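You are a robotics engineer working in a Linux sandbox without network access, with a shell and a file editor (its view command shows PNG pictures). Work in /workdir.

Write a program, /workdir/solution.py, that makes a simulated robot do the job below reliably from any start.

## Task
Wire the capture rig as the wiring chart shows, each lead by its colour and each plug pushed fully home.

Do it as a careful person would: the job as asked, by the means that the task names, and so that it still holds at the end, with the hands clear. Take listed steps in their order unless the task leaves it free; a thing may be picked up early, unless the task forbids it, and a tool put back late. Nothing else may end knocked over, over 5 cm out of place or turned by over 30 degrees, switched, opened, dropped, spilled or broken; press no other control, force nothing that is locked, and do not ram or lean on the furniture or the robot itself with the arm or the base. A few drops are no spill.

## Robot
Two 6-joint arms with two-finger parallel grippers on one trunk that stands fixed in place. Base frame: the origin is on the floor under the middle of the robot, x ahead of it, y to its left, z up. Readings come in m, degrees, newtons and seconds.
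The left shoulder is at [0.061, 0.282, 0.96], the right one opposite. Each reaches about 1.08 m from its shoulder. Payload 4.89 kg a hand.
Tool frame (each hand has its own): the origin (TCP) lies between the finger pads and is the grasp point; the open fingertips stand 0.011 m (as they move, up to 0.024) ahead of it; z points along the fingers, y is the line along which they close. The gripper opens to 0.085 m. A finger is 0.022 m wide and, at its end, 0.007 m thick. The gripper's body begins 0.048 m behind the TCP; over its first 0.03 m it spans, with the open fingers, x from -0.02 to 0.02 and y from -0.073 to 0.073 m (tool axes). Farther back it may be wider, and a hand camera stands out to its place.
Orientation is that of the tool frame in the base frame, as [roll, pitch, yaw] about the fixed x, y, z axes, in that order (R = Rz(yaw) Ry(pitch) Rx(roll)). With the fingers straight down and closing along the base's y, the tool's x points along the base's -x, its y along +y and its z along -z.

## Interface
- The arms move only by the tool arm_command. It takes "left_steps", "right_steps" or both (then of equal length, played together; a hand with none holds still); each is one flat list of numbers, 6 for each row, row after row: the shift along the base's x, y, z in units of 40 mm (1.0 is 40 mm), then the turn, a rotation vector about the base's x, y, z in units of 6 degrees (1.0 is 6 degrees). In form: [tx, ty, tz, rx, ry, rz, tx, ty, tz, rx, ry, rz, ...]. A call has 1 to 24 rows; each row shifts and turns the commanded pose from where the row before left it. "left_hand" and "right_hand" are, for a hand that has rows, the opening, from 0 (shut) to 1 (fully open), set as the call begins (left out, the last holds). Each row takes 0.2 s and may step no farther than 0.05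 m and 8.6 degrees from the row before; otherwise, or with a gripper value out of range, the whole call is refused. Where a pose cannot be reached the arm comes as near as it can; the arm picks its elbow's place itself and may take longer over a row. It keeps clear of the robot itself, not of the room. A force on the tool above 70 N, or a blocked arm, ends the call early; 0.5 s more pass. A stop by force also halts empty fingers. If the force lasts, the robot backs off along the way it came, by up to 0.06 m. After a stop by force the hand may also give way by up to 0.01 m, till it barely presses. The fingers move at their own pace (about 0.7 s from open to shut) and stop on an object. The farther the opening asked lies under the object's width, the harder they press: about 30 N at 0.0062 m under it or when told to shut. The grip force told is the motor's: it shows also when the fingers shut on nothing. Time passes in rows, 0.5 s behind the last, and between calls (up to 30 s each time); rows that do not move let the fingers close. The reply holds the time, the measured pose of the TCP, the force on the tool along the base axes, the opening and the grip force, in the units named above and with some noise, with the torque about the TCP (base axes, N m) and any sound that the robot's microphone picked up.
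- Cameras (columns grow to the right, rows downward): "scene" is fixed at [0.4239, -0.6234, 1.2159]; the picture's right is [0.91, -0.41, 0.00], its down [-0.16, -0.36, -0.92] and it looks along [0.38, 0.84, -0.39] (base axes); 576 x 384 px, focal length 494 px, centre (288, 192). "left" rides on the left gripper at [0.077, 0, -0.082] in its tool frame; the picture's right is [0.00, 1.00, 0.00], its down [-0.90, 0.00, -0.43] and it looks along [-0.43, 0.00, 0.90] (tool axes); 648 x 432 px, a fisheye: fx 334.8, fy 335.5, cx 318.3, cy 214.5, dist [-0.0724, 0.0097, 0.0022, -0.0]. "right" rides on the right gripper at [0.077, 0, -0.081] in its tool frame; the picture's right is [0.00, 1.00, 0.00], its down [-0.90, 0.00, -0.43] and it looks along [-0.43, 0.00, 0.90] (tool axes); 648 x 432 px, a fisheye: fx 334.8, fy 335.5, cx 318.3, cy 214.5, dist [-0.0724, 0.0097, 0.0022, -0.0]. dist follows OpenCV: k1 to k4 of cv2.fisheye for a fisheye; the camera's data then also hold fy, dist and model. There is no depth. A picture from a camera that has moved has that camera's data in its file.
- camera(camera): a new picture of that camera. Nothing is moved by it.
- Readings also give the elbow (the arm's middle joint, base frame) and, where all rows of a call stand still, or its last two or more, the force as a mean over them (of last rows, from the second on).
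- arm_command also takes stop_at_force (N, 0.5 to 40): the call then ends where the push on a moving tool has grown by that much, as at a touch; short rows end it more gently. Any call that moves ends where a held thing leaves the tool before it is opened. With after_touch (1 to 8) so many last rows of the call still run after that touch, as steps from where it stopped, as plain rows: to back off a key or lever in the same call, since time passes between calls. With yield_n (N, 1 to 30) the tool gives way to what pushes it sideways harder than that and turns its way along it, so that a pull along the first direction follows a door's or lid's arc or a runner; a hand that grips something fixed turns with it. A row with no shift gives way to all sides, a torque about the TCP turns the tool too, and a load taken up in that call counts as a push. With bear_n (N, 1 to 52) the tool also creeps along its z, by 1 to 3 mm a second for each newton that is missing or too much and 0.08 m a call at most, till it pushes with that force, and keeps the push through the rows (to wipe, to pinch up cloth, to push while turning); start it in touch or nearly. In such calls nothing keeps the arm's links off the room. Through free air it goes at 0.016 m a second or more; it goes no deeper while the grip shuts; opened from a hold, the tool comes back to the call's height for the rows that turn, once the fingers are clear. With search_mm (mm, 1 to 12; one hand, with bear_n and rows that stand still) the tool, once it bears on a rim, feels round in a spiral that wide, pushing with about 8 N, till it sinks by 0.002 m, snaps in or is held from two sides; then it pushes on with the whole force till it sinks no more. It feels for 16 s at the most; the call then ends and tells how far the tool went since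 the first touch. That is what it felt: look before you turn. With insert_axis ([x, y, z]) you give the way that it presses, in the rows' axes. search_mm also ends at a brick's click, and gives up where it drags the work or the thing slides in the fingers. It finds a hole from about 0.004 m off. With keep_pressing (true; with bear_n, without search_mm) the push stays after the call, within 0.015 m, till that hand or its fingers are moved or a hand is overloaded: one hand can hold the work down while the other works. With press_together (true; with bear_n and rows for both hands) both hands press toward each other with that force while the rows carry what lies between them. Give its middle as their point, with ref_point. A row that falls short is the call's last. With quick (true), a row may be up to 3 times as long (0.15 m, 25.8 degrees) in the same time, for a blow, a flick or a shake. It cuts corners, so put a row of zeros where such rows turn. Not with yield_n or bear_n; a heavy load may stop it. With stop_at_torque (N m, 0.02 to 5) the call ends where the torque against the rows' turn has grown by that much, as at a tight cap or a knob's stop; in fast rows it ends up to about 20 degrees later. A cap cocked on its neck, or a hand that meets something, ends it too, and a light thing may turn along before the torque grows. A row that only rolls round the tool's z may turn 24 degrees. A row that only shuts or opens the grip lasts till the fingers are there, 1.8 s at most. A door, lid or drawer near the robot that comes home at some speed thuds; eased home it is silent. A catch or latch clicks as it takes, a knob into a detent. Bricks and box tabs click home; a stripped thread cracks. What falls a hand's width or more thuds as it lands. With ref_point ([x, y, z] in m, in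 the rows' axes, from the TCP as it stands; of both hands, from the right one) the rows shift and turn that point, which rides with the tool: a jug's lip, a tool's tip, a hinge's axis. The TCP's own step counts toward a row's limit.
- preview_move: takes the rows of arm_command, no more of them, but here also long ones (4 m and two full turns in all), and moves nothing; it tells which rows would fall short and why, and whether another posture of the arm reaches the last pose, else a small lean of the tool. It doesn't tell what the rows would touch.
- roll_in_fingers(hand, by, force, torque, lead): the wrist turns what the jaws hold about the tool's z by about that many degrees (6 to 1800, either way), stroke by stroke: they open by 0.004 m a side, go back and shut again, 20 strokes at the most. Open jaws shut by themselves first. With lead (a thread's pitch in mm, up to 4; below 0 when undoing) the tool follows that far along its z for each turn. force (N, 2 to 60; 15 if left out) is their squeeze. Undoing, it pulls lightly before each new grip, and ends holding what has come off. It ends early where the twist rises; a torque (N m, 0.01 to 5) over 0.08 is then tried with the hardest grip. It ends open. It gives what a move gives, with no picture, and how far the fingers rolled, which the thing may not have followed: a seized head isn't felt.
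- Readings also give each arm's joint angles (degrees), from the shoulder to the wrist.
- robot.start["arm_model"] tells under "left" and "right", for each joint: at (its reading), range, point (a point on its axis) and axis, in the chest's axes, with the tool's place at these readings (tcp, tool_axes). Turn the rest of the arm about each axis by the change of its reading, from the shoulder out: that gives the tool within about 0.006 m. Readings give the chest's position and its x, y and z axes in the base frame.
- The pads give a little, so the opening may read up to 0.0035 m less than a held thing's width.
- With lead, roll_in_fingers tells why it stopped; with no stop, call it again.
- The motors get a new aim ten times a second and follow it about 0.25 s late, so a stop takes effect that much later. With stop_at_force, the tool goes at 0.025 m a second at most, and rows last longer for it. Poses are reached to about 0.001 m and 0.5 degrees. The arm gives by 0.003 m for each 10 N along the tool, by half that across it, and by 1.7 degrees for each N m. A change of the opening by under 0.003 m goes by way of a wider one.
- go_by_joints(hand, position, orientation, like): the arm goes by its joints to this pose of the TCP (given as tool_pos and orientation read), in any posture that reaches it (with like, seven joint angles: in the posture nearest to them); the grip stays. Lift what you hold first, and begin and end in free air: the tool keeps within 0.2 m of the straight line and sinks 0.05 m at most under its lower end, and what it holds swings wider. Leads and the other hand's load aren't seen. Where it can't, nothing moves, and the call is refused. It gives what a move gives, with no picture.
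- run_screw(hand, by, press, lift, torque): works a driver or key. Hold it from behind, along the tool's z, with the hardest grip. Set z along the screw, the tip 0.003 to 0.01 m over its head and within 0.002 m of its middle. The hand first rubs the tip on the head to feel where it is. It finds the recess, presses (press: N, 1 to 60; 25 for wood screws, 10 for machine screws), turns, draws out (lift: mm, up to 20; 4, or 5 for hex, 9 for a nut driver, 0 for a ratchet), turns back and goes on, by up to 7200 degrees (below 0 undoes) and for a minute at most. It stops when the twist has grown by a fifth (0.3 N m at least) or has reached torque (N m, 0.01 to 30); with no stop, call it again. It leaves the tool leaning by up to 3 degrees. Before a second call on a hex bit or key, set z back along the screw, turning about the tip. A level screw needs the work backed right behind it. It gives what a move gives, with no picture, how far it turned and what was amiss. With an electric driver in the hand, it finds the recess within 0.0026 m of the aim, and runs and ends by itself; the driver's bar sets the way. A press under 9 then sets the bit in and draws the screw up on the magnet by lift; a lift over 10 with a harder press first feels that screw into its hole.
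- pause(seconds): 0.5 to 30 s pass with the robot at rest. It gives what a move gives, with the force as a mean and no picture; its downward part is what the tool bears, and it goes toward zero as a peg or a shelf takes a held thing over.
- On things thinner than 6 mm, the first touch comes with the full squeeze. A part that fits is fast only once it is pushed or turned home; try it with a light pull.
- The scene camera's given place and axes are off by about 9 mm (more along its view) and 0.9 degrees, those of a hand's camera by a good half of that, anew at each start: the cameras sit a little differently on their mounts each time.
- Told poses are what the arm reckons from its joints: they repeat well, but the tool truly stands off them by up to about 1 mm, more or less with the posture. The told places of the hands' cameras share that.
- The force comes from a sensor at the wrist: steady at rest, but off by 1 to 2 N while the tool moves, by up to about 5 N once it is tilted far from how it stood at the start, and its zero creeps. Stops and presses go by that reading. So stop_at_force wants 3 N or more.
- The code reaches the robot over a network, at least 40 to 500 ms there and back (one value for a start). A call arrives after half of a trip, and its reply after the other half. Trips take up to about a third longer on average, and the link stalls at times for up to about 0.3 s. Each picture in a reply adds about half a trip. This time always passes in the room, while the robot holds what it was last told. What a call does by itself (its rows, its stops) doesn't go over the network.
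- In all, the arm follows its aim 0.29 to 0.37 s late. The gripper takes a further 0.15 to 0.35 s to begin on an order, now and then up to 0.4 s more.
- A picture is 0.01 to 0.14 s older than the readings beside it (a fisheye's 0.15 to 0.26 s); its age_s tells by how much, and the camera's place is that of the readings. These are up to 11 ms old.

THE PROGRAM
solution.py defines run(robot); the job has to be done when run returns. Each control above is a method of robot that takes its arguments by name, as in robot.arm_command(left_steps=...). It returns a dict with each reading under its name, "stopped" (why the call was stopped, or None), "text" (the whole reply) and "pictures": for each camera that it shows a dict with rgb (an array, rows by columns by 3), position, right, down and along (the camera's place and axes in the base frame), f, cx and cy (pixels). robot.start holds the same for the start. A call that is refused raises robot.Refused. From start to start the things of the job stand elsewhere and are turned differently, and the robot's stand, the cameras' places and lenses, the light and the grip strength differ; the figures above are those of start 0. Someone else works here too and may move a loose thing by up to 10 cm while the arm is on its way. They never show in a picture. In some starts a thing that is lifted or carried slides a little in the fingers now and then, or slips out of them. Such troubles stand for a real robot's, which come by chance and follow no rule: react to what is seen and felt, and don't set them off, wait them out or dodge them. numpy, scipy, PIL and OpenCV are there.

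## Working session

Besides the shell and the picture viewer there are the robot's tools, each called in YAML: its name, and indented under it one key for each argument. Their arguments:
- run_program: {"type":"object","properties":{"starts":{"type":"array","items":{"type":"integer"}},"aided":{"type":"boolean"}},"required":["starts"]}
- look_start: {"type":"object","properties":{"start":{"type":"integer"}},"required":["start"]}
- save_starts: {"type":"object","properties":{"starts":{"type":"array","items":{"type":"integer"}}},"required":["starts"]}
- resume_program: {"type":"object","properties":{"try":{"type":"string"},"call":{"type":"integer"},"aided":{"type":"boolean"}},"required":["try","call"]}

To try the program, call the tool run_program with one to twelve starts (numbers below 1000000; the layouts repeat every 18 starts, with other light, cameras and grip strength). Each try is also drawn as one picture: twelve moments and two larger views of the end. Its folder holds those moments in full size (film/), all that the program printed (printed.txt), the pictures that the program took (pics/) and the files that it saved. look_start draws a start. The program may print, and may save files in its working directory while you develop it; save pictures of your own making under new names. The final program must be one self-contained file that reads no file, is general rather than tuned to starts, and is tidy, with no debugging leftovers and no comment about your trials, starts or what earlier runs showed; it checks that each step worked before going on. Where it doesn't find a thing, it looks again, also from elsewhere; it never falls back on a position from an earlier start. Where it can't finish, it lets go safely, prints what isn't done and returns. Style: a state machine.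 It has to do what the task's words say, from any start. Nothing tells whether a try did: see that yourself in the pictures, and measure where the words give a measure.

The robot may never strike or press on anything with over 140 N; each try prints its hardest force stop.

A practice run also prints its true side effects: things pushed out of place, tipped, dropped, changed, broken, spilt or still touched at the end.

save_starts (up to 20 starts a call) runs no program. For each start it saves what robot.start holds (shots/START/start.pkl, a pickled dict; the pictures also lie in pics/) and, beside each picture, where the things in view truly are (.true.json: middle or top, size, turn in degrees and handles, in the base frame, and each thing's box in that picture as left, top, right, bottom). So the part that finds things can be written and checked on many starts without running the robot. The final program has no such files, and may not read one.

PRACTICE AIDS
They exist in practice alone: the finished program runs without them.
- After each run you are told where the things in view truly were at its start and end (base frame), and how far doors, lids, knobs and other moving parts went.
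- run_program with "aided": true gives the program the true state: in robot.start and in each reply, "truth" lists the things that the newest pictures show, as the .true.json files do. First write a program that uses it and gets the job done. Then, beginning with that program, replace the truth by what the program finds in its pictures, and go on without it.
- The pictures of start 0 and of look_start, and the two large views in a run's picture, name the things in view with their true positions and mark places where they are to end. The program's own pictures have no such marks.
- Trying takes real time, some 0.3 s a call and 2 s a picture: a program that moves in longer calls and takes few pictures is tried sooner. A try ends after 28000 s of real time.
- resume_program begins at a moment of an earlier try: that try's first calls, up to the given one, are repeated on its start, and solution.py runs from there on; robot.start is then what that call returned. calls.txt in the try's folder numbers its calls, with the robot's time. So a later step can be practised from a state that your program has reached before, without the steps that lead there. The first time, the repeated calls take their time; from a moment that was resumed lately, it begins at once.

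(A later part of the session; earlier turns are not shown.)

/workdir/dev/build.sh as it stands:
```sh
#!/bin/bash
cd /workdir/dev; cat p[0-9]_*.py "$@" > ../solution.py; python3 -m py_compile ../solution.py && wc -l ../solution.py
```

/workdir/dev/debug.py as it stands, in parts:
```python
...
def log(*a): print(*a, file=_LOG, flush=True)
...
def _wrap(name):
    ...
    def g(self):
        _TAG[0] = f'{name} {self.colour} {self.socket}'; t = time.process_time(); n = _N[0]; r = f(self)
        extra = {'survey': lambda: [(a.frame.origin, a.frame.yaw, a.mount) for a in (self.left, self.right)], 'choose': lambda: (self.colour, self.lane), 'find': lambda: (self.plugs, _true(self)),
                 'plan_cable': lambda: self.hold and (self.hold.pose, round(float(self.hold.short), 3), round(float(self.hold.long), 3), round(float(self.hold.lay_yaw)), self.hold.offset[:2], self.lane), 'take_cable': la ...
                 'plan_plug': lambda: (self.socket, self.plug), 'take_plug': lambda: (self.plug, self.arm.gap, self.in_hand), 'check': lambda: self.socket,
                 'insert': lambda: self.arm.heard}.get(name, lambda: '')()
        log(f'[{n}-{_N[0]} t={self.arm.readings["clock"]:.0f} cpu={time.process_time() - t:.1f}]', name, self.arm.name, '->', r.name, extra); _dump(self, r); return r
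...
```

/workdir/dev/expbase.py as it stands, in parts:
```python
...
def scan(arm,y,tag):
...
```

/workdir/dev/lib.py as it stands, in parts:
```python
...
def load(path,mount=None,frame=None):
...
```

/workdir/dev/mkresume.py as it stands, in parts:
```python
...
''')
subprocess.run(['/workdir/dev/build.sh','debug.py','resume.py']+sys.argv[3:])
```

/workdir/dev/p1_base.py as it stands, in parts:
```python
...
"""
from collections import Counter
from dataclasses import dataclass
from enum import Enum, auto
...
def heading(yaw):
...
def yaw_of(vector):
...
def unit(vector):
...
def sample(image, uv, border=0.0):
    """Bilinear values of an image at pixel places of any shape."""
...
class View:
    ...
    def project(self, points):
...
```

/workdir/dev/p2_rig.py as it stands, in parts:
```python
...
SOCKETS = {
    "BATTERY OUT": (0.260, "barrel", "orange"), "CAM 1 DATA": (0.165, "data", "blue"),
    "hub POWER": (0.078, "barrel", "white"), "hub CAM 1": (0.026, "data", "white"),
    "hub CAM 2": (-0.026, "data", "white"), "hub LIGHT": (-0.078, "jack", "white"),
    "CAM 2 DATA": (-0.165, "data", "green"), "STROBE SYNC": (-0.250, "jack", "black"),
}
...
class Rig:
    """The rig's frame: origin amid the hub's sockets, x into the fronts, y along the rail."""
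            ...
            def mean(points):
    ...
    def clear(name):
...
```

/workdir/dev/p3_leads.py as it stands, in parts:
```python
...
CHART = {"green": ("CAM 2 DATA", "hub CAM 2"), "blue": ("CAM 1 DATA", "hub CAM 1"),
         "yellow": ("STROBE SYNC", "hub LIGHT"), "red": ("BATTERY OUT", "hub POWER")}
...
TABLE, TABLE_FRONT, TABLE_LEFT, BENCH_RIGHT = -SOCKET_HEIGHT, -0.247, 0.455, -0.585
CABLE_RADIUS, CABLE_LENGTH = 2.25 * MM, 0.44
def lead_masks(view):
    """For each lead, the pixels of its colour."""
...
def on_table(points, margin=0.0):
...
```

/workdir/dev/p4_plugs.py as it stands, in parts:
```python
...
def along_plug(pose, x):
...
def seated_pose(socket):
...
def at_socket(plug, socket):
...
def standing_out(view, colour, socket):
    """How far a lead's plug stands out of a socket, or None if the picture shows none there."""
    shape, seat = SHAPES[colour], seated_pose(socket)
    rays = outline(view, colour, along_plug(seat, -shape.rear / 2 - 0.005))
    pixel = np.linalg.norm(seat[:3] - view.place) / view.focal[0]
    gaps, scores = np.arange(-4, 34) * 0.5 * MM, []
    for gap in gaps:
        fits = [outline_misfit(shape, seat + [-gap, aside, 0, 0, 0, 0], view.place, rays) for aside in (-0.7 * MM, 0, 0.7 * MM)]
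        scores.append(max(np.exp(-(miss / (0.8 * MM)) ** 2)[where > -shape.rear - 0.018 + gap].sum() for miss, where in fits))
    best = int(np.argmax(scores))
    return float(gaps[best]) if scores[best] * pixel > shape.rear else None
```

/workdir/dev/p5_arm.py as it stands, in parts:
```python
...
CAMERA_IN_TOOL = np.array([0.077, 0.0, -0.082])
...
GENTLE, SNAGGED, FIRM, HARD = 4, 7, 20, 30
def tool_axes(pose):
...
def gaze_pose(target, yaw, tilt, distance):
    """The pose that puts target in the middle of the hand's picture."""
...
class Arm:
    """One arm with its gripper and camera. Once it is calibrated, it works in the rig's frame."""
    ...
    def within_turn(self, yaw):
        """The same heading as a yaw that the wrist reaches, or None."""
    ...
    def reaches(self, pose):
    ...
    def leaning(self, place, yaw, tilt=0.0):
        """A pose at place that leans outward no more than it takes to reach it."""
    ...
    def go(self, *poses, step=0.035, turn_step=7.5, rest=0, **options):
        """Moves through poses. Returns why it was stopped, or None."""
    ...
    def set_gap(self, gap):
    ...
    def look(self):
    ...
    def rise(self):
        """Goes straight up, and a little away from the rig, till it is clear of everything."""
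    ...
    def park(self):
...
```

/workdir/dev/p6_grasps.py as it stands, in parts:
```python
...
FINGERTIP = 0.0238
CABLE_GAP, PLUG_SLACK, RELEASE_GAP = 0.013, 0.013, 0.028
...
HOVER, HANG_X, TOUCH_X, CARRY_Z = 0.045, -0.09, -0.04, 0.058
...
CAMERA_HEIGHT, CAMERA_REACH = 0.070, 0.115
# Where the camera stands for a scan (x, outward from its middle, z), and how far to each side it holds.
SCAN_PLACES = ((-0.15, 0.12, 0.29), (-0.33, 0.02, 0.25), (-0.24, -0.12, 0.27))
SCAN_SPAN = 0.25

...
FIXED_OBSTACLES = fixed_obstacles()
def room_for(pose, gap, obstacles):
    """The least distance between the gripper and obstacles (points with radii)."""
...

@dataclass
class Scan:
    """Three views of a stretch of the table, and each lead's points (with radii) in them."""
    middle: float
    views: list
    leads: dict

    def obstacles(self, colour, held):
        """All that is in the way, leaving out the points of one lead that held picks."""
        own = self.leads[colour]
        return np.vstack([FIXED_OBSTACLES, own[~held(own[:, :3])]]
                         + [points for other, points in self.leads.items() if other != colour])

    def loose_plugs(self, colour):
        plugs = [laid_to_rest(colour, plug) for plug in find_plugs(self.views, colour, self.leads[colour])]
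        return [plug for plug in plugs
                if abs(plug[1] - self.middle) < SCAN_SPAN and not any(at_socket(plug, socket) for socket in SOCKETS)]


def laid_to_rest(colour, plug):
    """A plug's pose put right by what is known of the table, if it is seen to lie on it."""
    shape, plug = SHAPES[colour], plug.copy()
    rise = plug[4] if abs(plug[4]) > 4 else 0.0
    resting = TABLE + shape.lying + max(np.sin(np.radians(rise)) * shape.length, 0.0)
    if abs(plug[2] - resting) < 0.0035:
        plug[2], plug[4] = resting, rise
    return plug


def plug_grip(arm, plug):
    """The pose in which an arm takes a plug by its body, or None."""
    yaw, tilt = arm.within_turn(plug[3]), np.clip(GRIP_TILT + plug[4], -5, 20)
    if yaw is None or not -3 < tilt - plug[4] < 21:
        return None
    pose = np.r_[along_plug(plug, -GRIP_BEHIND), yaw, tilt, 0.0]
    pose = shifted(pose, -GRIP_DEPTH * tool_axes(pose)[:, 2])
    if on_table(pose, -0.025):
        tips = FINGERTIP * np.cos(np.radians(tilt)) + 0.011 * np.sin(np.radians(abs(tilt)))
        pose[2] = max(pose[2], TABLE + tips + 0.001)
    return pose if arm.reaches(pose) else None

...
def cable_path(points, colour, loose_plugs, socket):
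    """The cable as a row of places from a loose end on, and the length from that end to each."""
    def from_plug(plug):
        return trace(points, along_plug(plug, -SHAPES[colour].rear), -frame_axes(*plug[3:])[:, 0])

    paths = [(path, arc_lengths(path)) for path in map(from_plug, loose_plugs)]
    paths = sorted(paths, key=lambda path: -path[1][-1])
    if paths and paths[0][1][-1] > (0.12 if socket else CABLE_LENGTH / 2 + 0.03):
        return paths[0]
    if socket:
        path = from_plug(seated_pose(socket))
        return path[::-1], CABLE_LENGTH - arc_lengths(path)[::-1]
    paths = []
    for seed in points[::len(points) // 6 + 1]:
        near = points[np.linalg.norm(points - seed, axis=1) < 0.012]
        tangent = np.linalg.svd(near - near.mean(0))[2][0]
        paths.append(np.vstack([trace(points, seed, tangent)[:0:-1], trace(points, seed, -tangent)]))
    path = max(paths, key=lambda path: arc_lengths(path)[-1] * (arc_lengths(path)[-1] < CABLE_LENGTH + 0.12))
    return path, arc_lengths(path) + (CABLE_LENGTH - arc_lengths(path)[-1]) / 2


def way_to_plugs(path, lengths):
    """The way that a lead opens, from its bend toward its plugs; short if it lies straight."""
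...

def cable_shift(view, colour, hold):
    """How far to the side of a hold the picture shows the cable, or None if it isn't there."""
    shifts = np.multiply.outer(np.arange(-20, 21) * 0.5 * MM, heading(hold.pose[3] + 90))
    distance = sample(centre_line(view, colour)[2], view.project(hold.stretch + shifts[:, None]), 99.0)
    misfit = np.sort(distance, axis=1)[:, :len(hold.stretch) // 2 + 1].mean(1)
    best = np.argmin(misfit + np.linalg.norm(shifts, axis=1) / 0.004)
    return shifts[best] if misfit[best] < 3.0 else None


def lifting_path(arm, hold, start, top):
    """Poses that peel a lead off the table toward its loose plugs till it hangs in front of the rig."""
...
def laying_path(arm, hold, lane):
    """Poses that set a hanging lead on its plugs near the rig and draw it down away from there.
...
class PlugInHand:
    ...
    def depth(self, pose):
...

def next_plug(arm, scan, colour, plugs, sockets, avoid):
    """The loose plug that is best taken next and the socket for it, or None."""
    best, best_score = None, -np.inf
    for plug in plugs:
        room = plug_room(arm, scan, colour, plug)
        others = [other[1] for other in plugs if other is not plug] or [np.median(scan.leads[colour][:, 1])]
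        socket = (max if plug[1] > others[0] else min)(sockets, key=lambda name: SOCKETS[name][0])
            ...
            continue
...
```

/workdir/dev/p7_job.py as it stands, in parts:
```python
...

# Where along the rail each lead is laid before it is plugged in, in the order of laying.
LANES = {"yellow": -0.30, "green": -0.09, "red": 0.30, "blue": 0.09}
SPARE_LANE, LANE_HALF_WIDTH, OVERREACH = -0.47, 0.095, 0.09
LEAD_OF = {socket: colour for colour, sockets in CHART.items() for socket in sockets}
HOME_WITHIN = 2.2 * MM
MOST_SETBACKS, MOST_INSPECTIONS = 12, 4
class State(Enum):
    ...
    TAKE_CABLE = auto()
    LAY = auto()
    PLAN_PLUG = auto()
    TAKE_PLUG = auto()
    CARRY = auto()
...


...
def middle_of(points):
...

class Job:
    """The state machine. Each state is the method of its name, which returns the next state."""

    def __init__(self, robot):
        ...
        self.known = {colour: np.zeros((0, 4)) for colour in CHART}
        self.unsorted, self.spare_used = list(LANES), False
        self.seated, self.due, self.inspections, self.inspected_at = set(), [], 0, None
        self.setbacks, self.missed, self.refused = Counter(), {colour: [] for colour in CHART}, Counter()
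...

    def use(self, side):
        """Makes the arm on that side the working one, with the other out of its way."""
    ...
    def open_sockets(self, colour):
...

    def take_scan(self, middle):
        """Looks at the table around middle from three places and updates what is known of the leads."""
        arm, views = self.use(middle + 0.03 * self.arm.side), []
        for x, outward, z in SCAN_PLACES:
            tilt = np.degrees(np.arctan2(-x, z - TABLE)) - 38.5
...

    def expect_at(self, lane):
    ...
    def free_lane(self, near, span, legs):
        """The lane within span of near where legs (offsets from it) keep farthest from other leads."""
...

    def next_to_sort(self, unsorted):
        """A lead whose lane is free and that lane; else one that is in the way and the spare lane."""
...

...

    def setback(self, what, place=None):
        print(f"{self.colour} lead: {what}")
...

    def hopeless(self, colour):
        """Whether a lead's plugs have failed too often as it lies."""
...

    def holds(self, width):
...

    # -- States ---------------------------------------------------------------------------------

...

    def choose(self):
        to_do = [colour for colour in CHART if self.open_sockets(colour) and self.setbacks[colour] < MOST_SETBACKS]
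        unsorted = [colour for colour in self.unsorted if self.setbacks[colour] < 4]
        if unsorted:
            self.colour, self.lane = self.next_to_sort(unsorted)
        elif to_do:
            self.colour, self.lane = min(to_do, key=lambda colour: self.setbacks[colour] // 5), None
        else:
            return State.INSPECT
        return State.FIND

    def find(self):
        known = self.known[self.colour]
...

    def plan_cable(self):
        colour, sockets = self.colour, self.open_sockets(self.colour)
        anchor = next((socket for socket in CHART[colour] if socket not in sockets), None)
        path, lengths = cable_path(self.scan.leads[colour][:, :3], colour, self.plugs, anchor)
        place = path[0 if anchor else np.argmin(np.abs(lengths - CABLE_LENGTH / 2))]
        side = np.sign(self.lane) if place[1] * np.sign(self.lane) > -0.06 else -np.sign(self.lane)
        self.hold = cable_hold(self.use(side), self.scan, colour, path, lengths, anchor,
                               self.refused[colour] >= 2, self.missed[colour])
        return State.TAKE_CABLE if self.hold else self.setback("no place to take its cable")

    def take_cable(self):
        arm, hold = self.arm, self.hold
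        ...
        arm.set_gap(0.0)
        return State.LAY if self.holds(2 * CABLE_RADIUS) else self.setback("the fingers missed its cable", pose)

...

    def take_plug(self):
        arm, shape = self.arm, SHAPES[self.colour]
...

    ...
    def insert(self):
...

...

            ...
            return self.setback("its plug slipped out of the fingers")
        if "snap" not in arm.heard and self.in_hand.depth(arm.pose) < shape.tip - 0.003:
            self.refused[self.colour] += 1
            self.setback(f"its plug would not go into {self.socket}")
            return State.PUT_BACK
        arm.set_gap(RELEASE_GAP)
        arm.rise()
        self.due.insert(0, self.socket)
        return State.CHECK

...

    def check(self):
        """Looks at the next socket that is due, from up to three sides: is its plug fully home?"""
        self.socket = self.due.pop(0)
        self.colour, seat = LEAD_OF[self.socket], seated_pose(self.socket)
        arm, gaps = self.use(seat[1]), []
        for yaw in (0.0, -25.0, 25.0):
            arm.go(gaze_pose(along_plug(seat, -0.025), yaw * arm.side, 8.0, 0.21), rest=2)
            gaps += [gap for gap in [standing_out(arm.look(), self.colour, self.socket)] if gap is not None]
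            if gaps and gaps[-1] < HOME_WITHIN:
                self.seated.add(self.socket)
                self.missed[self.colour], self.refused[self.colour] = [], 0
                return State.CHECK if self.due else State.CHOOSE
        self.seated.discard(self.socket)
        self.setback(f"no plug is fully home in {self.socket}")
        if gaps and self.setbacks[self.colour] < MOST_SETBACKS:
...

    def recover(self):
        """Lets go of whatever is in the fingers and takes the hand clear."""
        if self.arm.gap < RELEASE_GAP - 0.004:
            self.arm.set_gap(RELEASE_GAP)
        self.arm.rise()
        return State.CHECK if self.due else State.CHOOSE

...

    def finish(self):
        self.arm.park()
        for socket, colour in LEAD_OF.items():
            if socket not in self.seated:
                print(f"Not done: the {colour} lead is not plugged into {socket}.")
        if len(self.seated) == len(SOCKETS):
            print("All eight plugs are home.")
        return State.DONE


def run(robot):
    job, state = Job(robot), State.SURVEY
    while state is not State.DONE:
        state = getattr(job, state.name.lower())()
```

View /workdir/v/a.png

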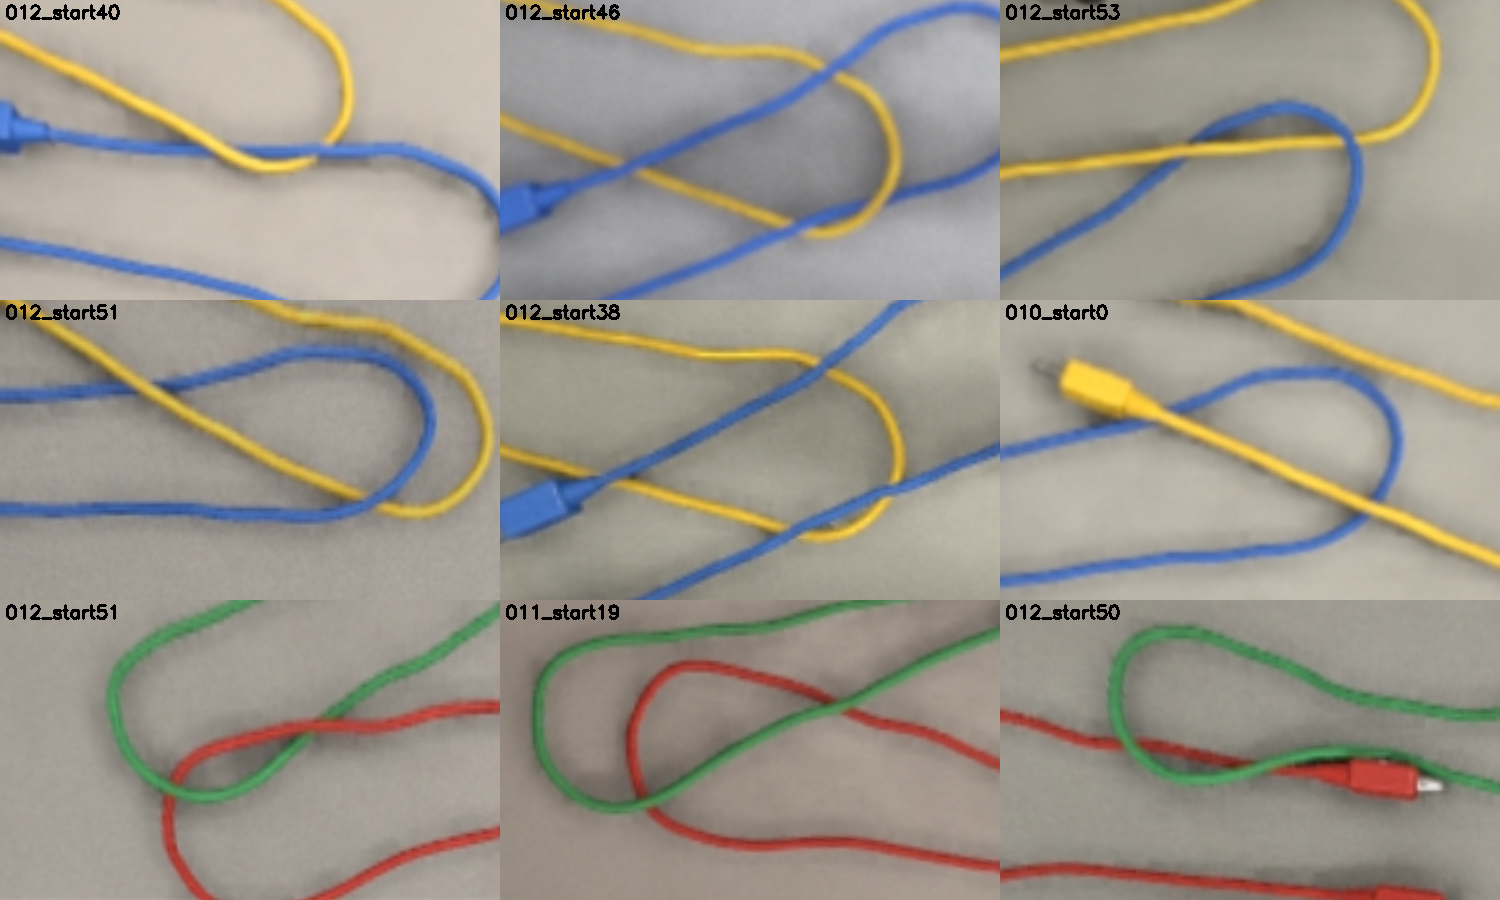

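```bash
cd /workdir/dev; cp -r /workdir/dev /workdir/dev_bak1; python3 - <<'E'
import re
def sub(f,a,b):
    s=open(f).read(); assert s.count(a)==1,(f,a,s.count(a)); open(f,'w').write(s.replace(a,b))
sub('p1_base.py','from collections import Counter\n','import heapq\nfrom collections import Counter\n')
sub('p4_plugs.py','''    best = int(np.argmax(scores))
    return float(gaps[best]) if scores[best] * pixel > shape.rear else None''','''    gap = float(gaps[np.argmax(scores)])
    body = seat[:3] + np.mgrid[-0.026 - gap:-0.018 - gap:3j, -0.3 * shape.width:0.3 * shape.width:3j, 0:1].reshape(3, -1).T
    filled = sample(lead_masks(view)[colour].astype(np.float32), view.project(body)).mean()
    return gap if max(scores) * pixel > shape.rear / 2 and filled > 0.8 else None''')
f='p6_grasps.py'
sub(f,'''# Where the camera stands for a scan (x, outward from its middle, z), and how far to each side it holds.
SCAN_PLACES = ((-0.15, 0.12, 0.29), (-0.33, 0.02, 0.25), (-0.24, -0.12, 0.27))
''','''# Two sets of places for a scan's camera (x, outward from its middle, z), and how far to each side it holds.
SCAN_PLACES = (((-0.15, 0.12, 0.29), (-0.33, 0.02, 0.25), (-0.24, -0.12, 0.27)),
               ((-0.35, 0.11, 0.24), (-0.13, -0.01, 0.29), (-0.35, -0.11, 0.24)))
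''')
sub(f,'(0.12 if socket else CABLE_LENGTH / 2 + 0.03)','(0.12 if socket else 0.19)')
s=open(f).read()
a=s.index('@dataclass\nclass Hold'); b=s.index('def cable_shift')
s=s[:a]+'''@dataclass
class Hold:
    """A grip on a cable, and how the lead will hang from it."""
    pose: np.ndarray
    stretch: np.ndarray     # places of the cable in and next to the jaws
    ends: np.ndarray        # where the loose plugs lie
    short: float            # the shortest and the longest length of cable that will hang
    long: float
    liftable: bool          # whether the lead can be laid from this grip, not merely dragged
    lay_yaw: float          # the tool's yaw that turns the plugs toward the rig
    offset: np.ndarray      # how far the plugs then hang out from under the fingers


def cable_hold(arm, scan, colour, path, lengths, anchored, crosswise, avoid):
    """The best grip on a cable: its middle, or near the loose plug if the other is in. Or None."""
    best, best_score = None, -np.inf
    opening, ends = way_to_plugs(path, lengths), path[0] if anchored else (path[0] + path[-1]) / 2
    for index in range(1, len(path) - 1):
        place, length, tangent = path[index], lengths[index], unit(path[index - 1] - path[index + 1])
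        lowest = TABLE + FINGERTIP - 0.002 if on_table(place, -0.024) else -np.inf
        if abs(tangent[2]) > 0.75 or place[2] < lowest - FINGERTIP + 0.002 or not 0.012 < length < CABLE_LENGTH - 0.09:
            continue
        if anchored:
            amiss, short, long = abs(length - (0.09 if crosswise else 0.035)) / 0.04, length, length
            liftable = length < 0.15
        else:
            off_middle = abs(length - CABLE_LENGTH / 2) + max(lengths[0], 0.0)
            amiss, short, long = off_middle / 0.015, CABLE_LENGTH / 2 - off_middle, CABLE_LENGTH / 2 + off_middle
            liftable = off_middle < 0.07
        stretch = path[max(index - 3, 0):index + 4]
        dense = cKDTree(np.linspace(stretch[:-1], stretch[1:], 4).reshape(-1, 3))
        obstacles = scan.obstacles(colour, lambda points: dense.query(points)[0] < 0.0045)
        for flip in (1, -1):
            yaw = arm.within_turn(yaw_of(flip * tangent))
            if yaw is None:
                continue
            lay_yaw = 90.0 * np.copysign(1, np.cross(opening, heading(yaw))[2])
            along = flip if anchored else opening @ heading(yaw) / max(np.linalg.norm(opening), 0.07)
            if anchored and not crosswise:
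                lay_yaw = 90.0 - 90.0 * flip
            pose = np.r_[place[:2], max(place[2] + 0.014, lowest), yaw, 0.0, 0.0]
            room = room_for(pose, CABLE_GAP, obstacles)
            score = min(room, 0.003) / 0.0015 - amiss - abs(lay_yaw - yaw) / 400 - abs(yaw) / 600
            score -= 2 * sum(np.linalg.norm(place[:2] - tried[:2]) < 0.012 for tried in avoid)
            if room > -0.002 and score > best_score and (lay_yaw < 180 or not liftable) and arm.reaches(pose):
                offset = 0.075 * along * heading(lay_yaw)
                best, best_score = Hold(pose, stretch, ends, short, long, liftable, lay_yaw, offset), score
    return best


'''+s[b:]
a=s.index('@dataclass\nclass PlugInHand')
s=s[:a]+'''def dragging_path(arm, hold, lane, anchor):
    """Poses that draw a cable onto the table and a hand's width toward a lane, as far as its anchor lets it."""
    start = arm.pose
    target = np.array([-0.12, start[1] + np.copysign(0.10, lane - start[1]), TABLE + 0.045])
    if anchor:
        root = along_plug(seated_pose(anchor), -0.045)
        target = root + (target - root) * min(1.0, 0.8 * (CABLE_LENGTH - hold.long) / np.linalg.norm(target - root))
    high = max(start[2], 0.025)
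    return [arm.leaning(place, start[3]) for place in (np.r_[start[:2], high], np.r_[target[:2], high], target)]


'''+s[a:]
a=s.index('def next_plug')
s=s[:a]+'''def lie_apart(plugs):
    """Whether both plugs lie well on the table and side by side, so that one can go without the other."""
    return (len(plugs) == 2 and on_table(np.array(plugs), 0.045).all()
            and abs((plugs[0] - plugs[1])[:3] @ heading(plugs[0][3] + 90)) > 0.025)


'''+s[a:]
open(f,'w').write(s)

f='p7_job.py'
sub(f,'''# Where along the rail each lead is laid before it is plugged in, in the order of laying.
LANES = {"yellow": -0.30, "green": -0.09, "red": 0.30, "blue": 0.09}
SPARE_LANE, LANE_HALF_WIDTH, OVERREACH = -0.47, 0.095, 0.09
''','''# Where along the rail each lead is laid before it is plugged in, and where one may wait.
LANES = {"yellow": -0.30, "green": -0.09, "red": 0.30, "blue": 0.09}
SPARE_LANE, LANE_HALF_WIDTH, OVERREACH = -0.47, 0.085, 0.09
AS_FOUND = np.inf
''')
sub(f,'''    LAY = auto()
''','''    LAY = auto()
    DRAG = auto()
''')
sub(f,'''class Job:''','''def lies_under(points, others):
    """Whether a lead passes under another wherever the two cross."""
    if not len(points) or not len(others):
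        return False
    distance, nearest = cKDTree(others[:, :2]).query(points[:, :2])
    over = (points[:, 2] - others[nearest, 2])[distance < 0.006]
    return len(over) > 1 and np.percentile(over, 90) < -0.002


def next_move(known, laid):
    """The lead and lane that begin the cheapest way to sort the leads, or None once they are sorted.

    A move costs more if the lead has to be drawn out from under another, or put down on one.
    """
    lanes = [SPARE_LANE, *LANES.values()]
    covers = {(one, other) for one in LANES for other in LANES if lies_under(known[other], known[one])}
    blocks = {(colour, lane) for colour in LANES for lane in lanes
              if np.sum(np.abs(known[colour][:, 1] - lane) < LANE_HALF_WIDTH) > 8}
    found_at = {colour: middle_of(points) if len(points) else LANES[colour] for colour, points in known.items()}
    queue, seen = [(0, (), tuple(laid[colour] for colour in LANES))], set()
    while True:
        cost, moves, state = heapq.heappop(queue)
        places = dict(zip(LANES, state))
        if places == LANES:
            return moves[0] if moves else None
        if state in seen:
            continue
        seen.add(state)
        for colour, place in places.items():
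            lying = [other for other in LANES if other != colour and places[other] == AS_FOUND]
            covered = place == AS_FOUND and any((other, colour) in covers for other in lying)
            start = found_at[colour] if place == AS_FOUND else place
            for lane in lanes:
                if lane not in state and (start * lane > 0 or min(abs(start), abs(lane)) <= OVERREACH):
                    price = 1 + 4 * covered + 6 * any((other, lane) in blocks for other in lying)
                    heapq.heappush(queue, (cost + price, moves + ((colour, lane),), tuple({**places, colour: lane}.values())))


class Job:''')
sub(f,'''        self.unsorted, self.spare_used = list(LANES), False
''','''        self.laid = {colour: AS_FOUND for colour in LANES}
''')
sub(f,'''        for x, outward, z in SCAN_PLACES:''','''        for x, outward, z in SCAN_PLACES[self.setbacks[self.colour] % 2]:''')
sub(f,'''    def take_scan(self, middle):''','''    def anchor(self):
        """The socket that holds one end of the lead in work, or None."""
        return next((socket for socket in CHART[self.colour] if socket in self.seated), None)

    def take_scan(self, middle):''')
s=open(f).read()
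a=s.index('    def next_to_sort'); b=s.index('    def setback')
s=s[:a]+s[b:]
a=s.index('    def choose'); b=s.index('    def find')
s=s[:a]+'''    def choose(self):
        to_do = [colour for colour in CHART if self.open_sockets(colour) and self.setbacks[colour] < MOST_SETBACKS]
        if not to_do:
            return State.INSPECT
        move = next_move(self.known, self.laid)
        if move and self.setbacks[move[0]] >= 5:
            self.laid, move = dict(LANES), None
        self.colour, self.lane = move or (min(to_do, key=lambda colour: self.setbacks[colour] // 6), None)
        return State.FIND

'''+s[b:]
a=s.index('    def plan_cable'); b=s.index('    def take_cable')
s=s[:a]+'''    def plan_cable(self):
        colour, anchor = self.colour, self.anchor()
        path, lengths = cable_path(self.scan.leads[colour][:, :3], colour, self.plugs, anchor)
        place = path[0 if anchor else np.argmin(np.abs(lengths - CABLE_LENGTH / 2))]
        far_out = abs(self.lane) > OVERREACH and place[1] * np.sign(self.lane) > -0.16
        arm = self.use(self.lane if far_out else place[1])
        self.lane = arm.side * max(arm.side * self.lane, -OVERREACH)
        self.hold = cable_hold(arm, self.scan, colour, path, lengths, anchor, self.refused[colour] >= 2, self.missed[colour])
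        return State.TAKE_CABLE if self.hold else self.setback("no place to take its cable")

'''+s[b:]
a=s.index('        return State.LAY if'); b=s.index('    def take_plug')
s=s[:a]+'''        if not self.holds(2 * CABLE_RADIUS):
            return self.setback("the fingers missed its cable", pose)
        return State.LAY if hold.liftable else State.DRAG

    def lay(self):
        arm, hold = self.arm, self.hold
        guard = {"stop_at_force": SNAGGED} if self.seated else {}
        top = hold.long + (0.07 if self.anchor() else 0.10)
        over_lane, arc = np.array([HANG_X, self.lane, top]) - hold.offset, laying_path(arm, hold, self.lane)
        stopped = (arm.go(*lifting_path(arm, hold, arm.pose, top), step=0.02, rest=3, **guard)
                   or arm.go(arm.leaning(over_lane, hold.lay_yaw), step=0.015, turn_step=5, rest=4, **guard)
                   or arm.go(*arc[:-1], step=0.012, **guard))
        self.expect_at(arm.pose[1] + hold.offset[1])
        lost = stopped or not self.holds(2 * CABLE_RADIUS)
        if self.laid != LANES:
            self.laid[self.colour] = AS_FOUND if lost else self.lane
        if lost:
            return self.setback("its cable was held up or slipped out of the fingers")
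        arm.go(arc[-1], step=0.005, stop_at_force=GENTLE)
        self.missed[self.colour], self.refused[self.colour] = [], 0
        return State.RECOVER

    def drag(self):
        self.arm.go(*dragging_path(self.arm, self.hold, self.lane, self.anchor()), step=0.005, stop_at_force=SNAGGED)
        return self.setback("it lay awkwardly and was drawn aside")

    def plan_plug(self):
        colour, sockets, anchor = self.colour, self.open_sockets(self.colour), self.anchor()
        if anchor and len(self.plugs) == 2 and self.setbacks[colour] % 2 == 0:
            self.due.append(anchor)
            return self.setback("both of its plugs seem to lie loose")
        arm = self.use(LANES[colour])
        choice = next_plug(arm, self.scan, colour, self.plugs, sockets, self.missed[colour])
        if choice and (anchor or lie_apart(self.plugs) or self.setbacks[colour] > 5) and not self.hopeless(colour):
            self.plug, self.socket = choice
            return State.TAKE_PLUG
        self.setback("no plug lies ready to be taken; laying it anew")
        if anchor:
            lane = self.free_lane(SOCKETS[sockets[0]][0] + 0.03 * arm.side, 0.12, (0.0,))
            self.lane = float(np.clip(lane, SOCKETS[anchor][0] - 0.25, SOCKETS[anchor][0] + 0.25))
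        else:
            self.lane = self.free_lane(LANES[colour], 0.05, (-0.05, 0.05))
        return State.PLAN_CABLE

'''+s[b:]
open(f,'w').write(s)
sub(f,'''        if "snap" not in arm.heard and self.in_hand.depth(arm.pose) < shape.tip - 0.003:
''','''        if "snap" in arm.heard:
            self.seated.add(self.socket)
        elif self.in_hand.depth(arm.pose) < shape.tip - 0.003 or at_socket(self.plug, self.socket):
''')
s=open(f).read()
a=s.index('    def check'); b=s.index('        self.seated.discard')
s=s[:a]+'''    def check(self):
        """Looks whether the plug in the next socket due is fully home. One that never clicked needs two views."""
        self.socket = self.due.pop(0)
        self.colour, seat = LEAD_OF[self.socket], seated_pose(self.socket)
        arm, gaps = self.use(seat[1]), []
        for yaw in (0.0, -25.0, 25.0):
            arm.go(gaze_pose(along_plug(seat, -0.025), yaw * arm.side, 6.0, 0.21), rest=2)
            gaps += [gap for gap in [standing_out(arm.look(), self.colour, self.socket)] if gap is not None]
            if gaps and (gaps[-1] < HOME_WITHIN if self.socket in self.seated
                         else len(gaps) > 1 and max(gaps) < HOME_WITHIN / 2):
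                self.seated.add(self.socket)
                self.missed[self.colour], self.refused[self.colour] = [], 0
                return State.CHECK if self.due else State.CHOOSE
'''+s[b:]
a=s.index('    def finish')
s=s[:a]+'''    def finish(self):
        for socket, colour in LEAD_OF.items():
            if socket not in self.seated:
                print(f"Not done: the {colour} lead is not plugged into {socket}.")
        if len(self.seated) == len(SOCKETS):
            print("All eight plugs are home.")
        self.let_go()
        self.arm.park()
        return State.DONE

    def after_error(self, state, error):
        """Where to go on when a state ends in a refused call or in a picture that makes no sense."""
        print(f"{state.name} broke off: {error}")
        if state is State.FINISH:
            return State.DONE
        if state in (State.SURVEY, State.CHOOSE, State.RECOVER):
            return State.FINISH
        return self.setback("trying again")


def run(robot):
    job, state = Job(robot), State.SURVEY
    while state is not State.DONE:
        try:
            state = getattr(job, state.name.lower())()
        except (robot.Refused, ValueError, IndexError, TypeError) as error:
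            state = job.after_error(state, error)
'''
open(f,'w').write(s)
sub(f,'''        """Lets go of whatever is in the fingers and takes the hand clear."""
        if self.arm.gap < RELEASE_GAP - 0.004:
            self.arm.set_gap(RELEASE_GAP)
        self.arm.rise()
        return State.CHECK''','''        self.let_go()
        return State.CHECK''')
sub(f,'''    # -- States''','''    def let_go(self):
        """Lets go of whatever is in the fingers and takes the hand clear."""
        if self.arm.gap < RELEASE_GAP - 0.004:
            self.arm.set_gap(RELEASE_GAP)
        self.arm.rise()

    # -- States''')
sub(f,'''        arm.set_gap(RELEASE_GAP)
        arm.rise()
        self.due.insert''','''        self.let_go()
        self.due.insert''')
sub('debug.py',"self.hold.offset[:2], self.lane)","self.hold.offset[:2], self.hold.liftable, self.lane)")
open('debug.py','a').write('''_after = Job.after_error
def _after2(self, state, error):
    import traceback; log('  ERROR', traceback.format_exc()); return _after(self, state, error)
Job.after_error = _after2
''')
E
cd /workdir; cat > dev/t17.py <<'E'
import sys; sys.path.insert(0,'dev')
from sc import *
from sc import _START
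K=pickle.load(open('v/known.pkl','rb'))
for n in sorted(K,key=lambda n:n%18):
    laid={c:AS_FOUND for c in LANES}; o=[]; t=time.time(); k=dict(K[n])
    while (m:=next_move(k,laid)):
        o.append(f'{m[0]}>{m[1]}'); laid[m[0]]=m[1]; k[m[0]]=np.array([[x,m[1]+a,TABLE,CABLE_RADIUS] for x in np.linspace(-.3,-.1,11) for a in (-.055,.055)])
    print(n,n%18,*o,round(time.time()-t,2))
for s in ('STROBE SYNC','CAM 2 DATA'):
    for yaw in (0,-25,25):
        p=gaze_pose(along_plug(seated_pose(s),-.025),yaw,6,.21); print(s,p,[round(room_for(p,g,FIXED_OBSTACLES),3) for g in (.028,.085)])
arm=Arm(None,'right',_START); arm.frame=Rig([0.88,0,.79],0)
for S in SCAN_PLACES:
    for x,o,z in S:
        tilt = np.degrees(np.arctan2(-x, z - TABLE)) - 38.5; pose=np.array([x,-.25+o,z,0,tilt,0]); q=arm.leaning(pose[:3] - tool_axes(pose) @ CAMERA_IN_TOOL, 0.0, tilt); print(round(tilt),q,room_for(q,.085,FIXED_OBSTACLES))
E
python3 dev/t17.py; python3 dev/sc.py 012_start31:red:0 012_start40:red:0 012_start40:yellow:0 012_start40:yellow:1 011_start22:red:3:BATTERY_OUT
```

```text
0 0 yellow>-0.3 blue>-0.47 green>-0.09 red>0.3 blue>0.09 0.02
19 1 blue>-0.47 yellow>-0.3 green>-0.09 red>0.3 blue>0.09 0.02
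38 2 blue>-0.47 yellow>-0.3 green>-0.09 red>0.3 blue>0.09 0.02
22 4 blue>-0.47 yellow>-0.3 green>-0.09 red>0.3 blue>0.09 0.02
40 4 blue>-0.47 yellow>-0.3 green>-0.09 red>0.3 blue>0.09 0.02
41 5 blue>-0.47 yellow>-0.3 green>-0.09 red>0.3 blue>0.09 0.02
42 6 blue>-0.47 yellow>-0.3 green>-0.09 red>0.3 blue>0.09 0.02
26 8 yellow>-0.47 blue>-0.3 green>-0.09 red>0.3 blue>0.09 yellow>-0.3 0.02
46 10 blue>-0.47 yellow>-0.3 green>-0.09 red>0.3 blue>0.09 0.02
47 11 blue>-0.47 yellow>-0.3 green>-0.09 red>0.3 blue>0.09 0.02
48 12 blue>-0.47 yellow>-0.3 green>-0.09 red>0.3 blue>0.09 0.03
31 13 blue>-0.47 yellow>-0.3 red>-0.09 green>0.09 red>0.3 green>-0.09 blue>0.09 0.03
50 14 blue>-0.47 yellow>-0.3 green>-0.09 red>0.3 blue>0.09 0.03
51 15 blue>-0.47 yellow>-0.3 green>-0.09 red>0.3 blue>0.09 0.03
52 16 blue>-0.47 yellow>-0.3 green>-0.09 red>0.3 blue>0.09 0.03
53 17 blue>-0.47 yellow>-0.3 green>-0.09 red>0.3 blue>0.09 0.03
STROBE SYNC [-0.0497 -0.25    0.1055  0.      6.      0.    ] [0.049, 0.049]
STROBE SYNC [ -0.0474  -0.2396   0.1055 -25.       6.       0.    ] [0.032, 0.026]
STROBE SYNC [-0.0474 -0.2604  0.1055 25.      6.      0.    ] [0.032, 0.026]
CAM 2 DATA [-0.0497 -0.165   0.1055  0.      6.      0.    ] [0.049, 0.049]
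CAM 2 DATA [ -0.0474  -0.1546   0.1055 -25.       6.       0.    ] [0.05, 0.05]
CAM 2 DATA [-0.0474 -0.1754  0.1055 25.      6.      0.    ] [0.032, 0.024]
-15 [ -0.0963  -0.13     0.1912   0.     -14.6941   0.    ] 0.05
9 [-0.2408 -0.23    0.1814  0.      9.2263  0.    ] 0.05
-2 [-0.1654 -0.37    0.1858  0.     -1.6301  0.    ] 0.05
12 [-0.2578 -0.14    0.1756  0.     11.8558  0.    ] 0.05
-18 [ -0.0814  -0.26     0.1886   0.     -17.5755   0.    ] 0.05
12 [-0.2578 -0.36    0.1756  0.     11.8558  0.    ] 0.05
012_start31:red:0 [0.     0.2398] [(array([  -0.198,    0.076,   -0.044, -130.079,    0.   ,   -2.957]), -0.0003), (array([  -0.157,    0.079,   -0.044, -102.436,    0.   ,   -3.593]), -0.007)] (array([-0.0861,  0.271 ,  0.0255, 56.7423,  0.    ,  0.    ]), np.float64(0.217), np.float64(0.223), 90, array([-0.    , -0.0419, -0.    ]))
012_start40:red:0 [0.     0.4689] [(array([ -0.209,   0.092,  -0.044, -60.796,   0.   ,  -0.771]), 0.0067), (array([ -0.176,   0.143,  -0.044, -44.573,   0.   ,  -0.471]), 0.0147)] (array([ -0.3053,   0.2842,  -0.0637, -49.8185,   0.    ,   0.    ]), np.float64(0.162), np.float64(0.278), 90, array([0.    , 0.0747, 0.    ]))
012_start40:yellow:0 [0.0971 0.3429] [(array([ -0.107,  -0.263,  -0.044, 107.186,   0.   ,   8.081]), 0.011), (array([ -0.07 ,  -0.312,  -0.044, -58.67 ,   0.   ,   4.31 ]), -0.008)] (array([ -0.026 ,  -0.4857,  -0.0143, -78.0396,   0.    ,   0.    ]), np.float64(0.008), np.float64(0.432), 90, array([-0.    , -0.0028, -0.    ]))
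012_start40:yellow:1 [0.     0.4734] [(array([ -0.107,  -0.263,  -0.044, 107.75 ,   0.   ,  14.787]), 0.0016), (array([ -0.057,  -0.411,  -0.024, -90.393,  26.687,  30.036]), -1.0)] (array([ -0.0305,  -0.485 ,   0.0187, -62.6854,   0.    ,   0.    ]), np.float64(0.181), np.float64(0.259), -90, array([-0.    ,  0.0748, -0.    ]))
011_start22:red:3:BATTERY_OUT [0.1616 0.44  ] [] (array([ -0.2446,   0.2972,  -0.0282, -14.0101,   0.    ,   0.    ]), np.float64(0.223), np.float64(0.223), 180, array([ 0.075, -0.   , -0.   ]))
```

View /workdir/v/a.png

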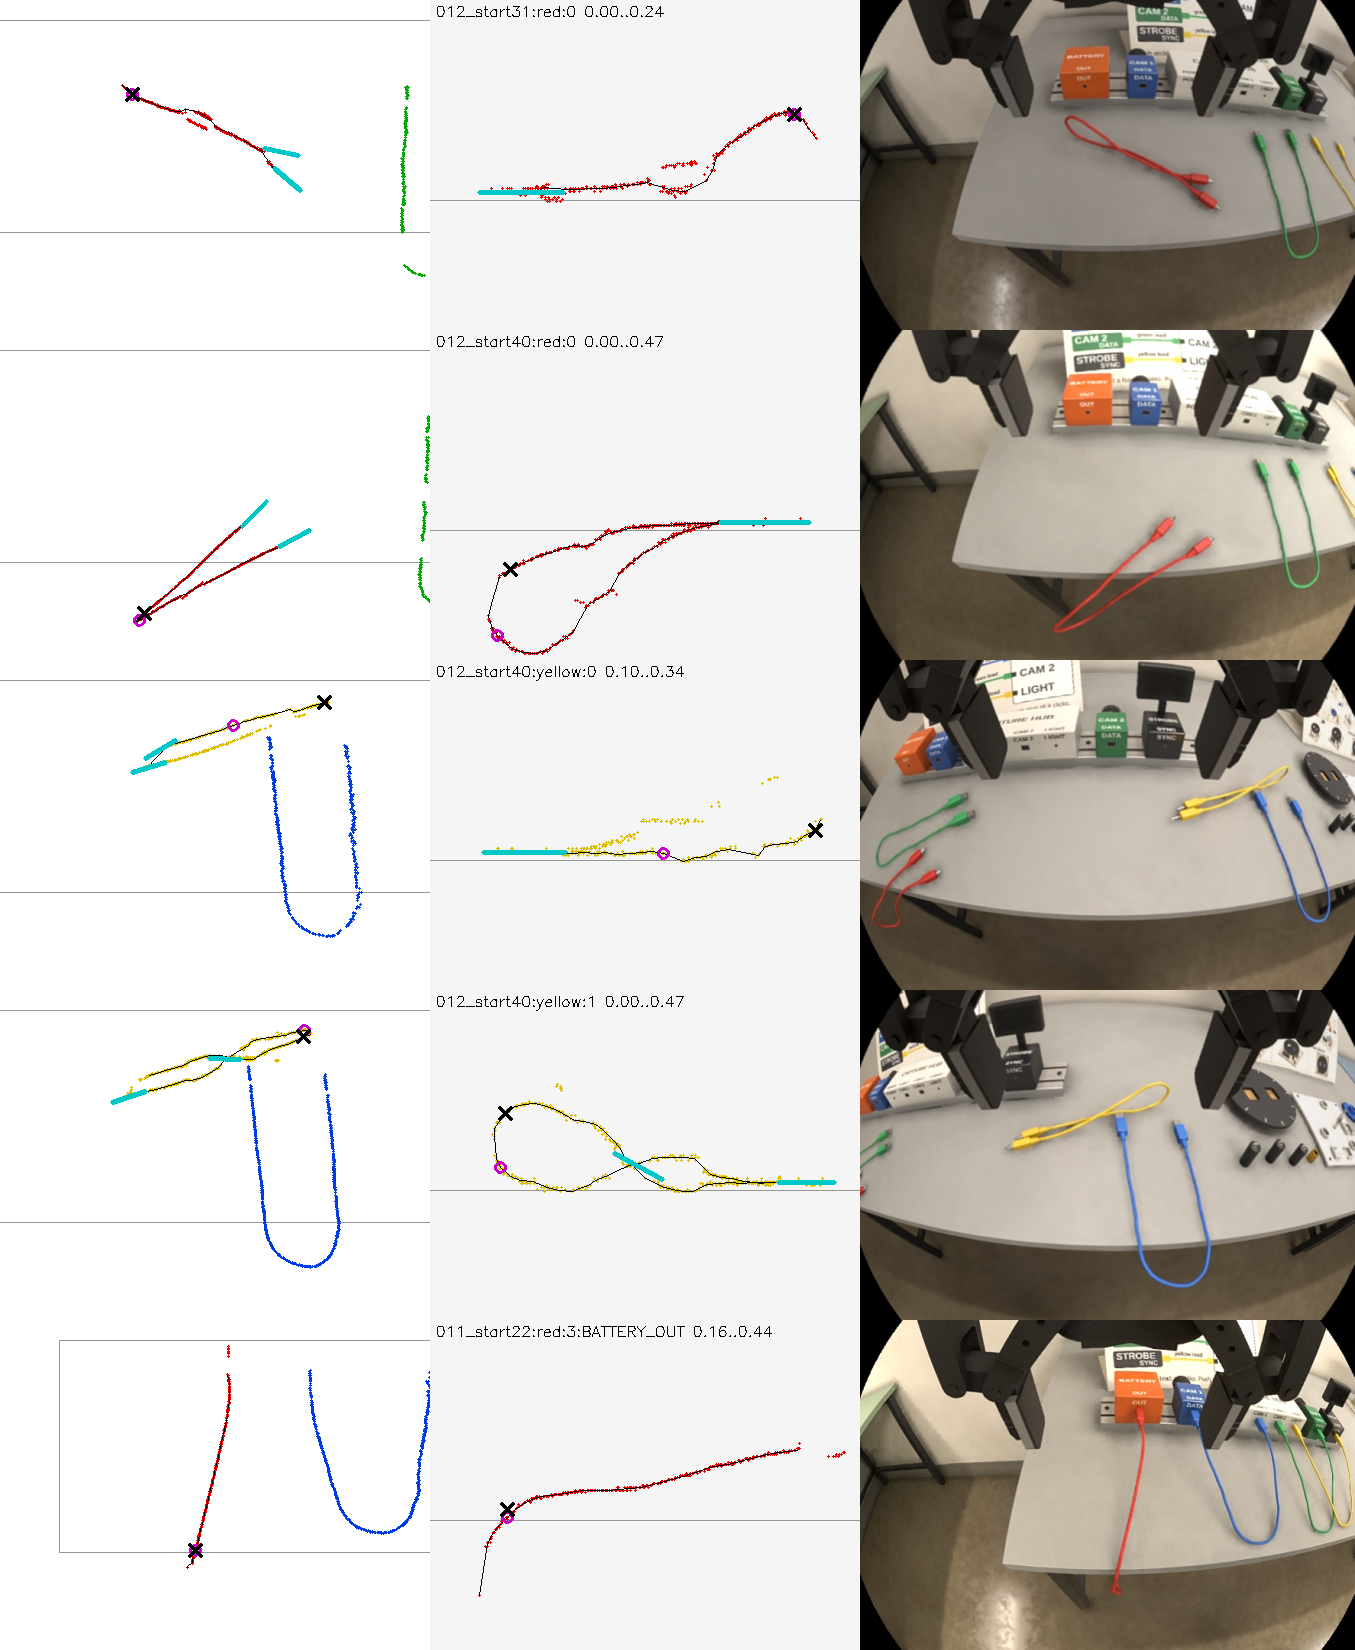

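```bash
cd /workdir; sed -i 's/max(np.linalg.norm(opening), 0.07)/max(np.linalg.norm(opening), 0.045)/' dev/p6_grasps.py; dev/build.sh debug.py
```

```text
1449 ../solution.py
```

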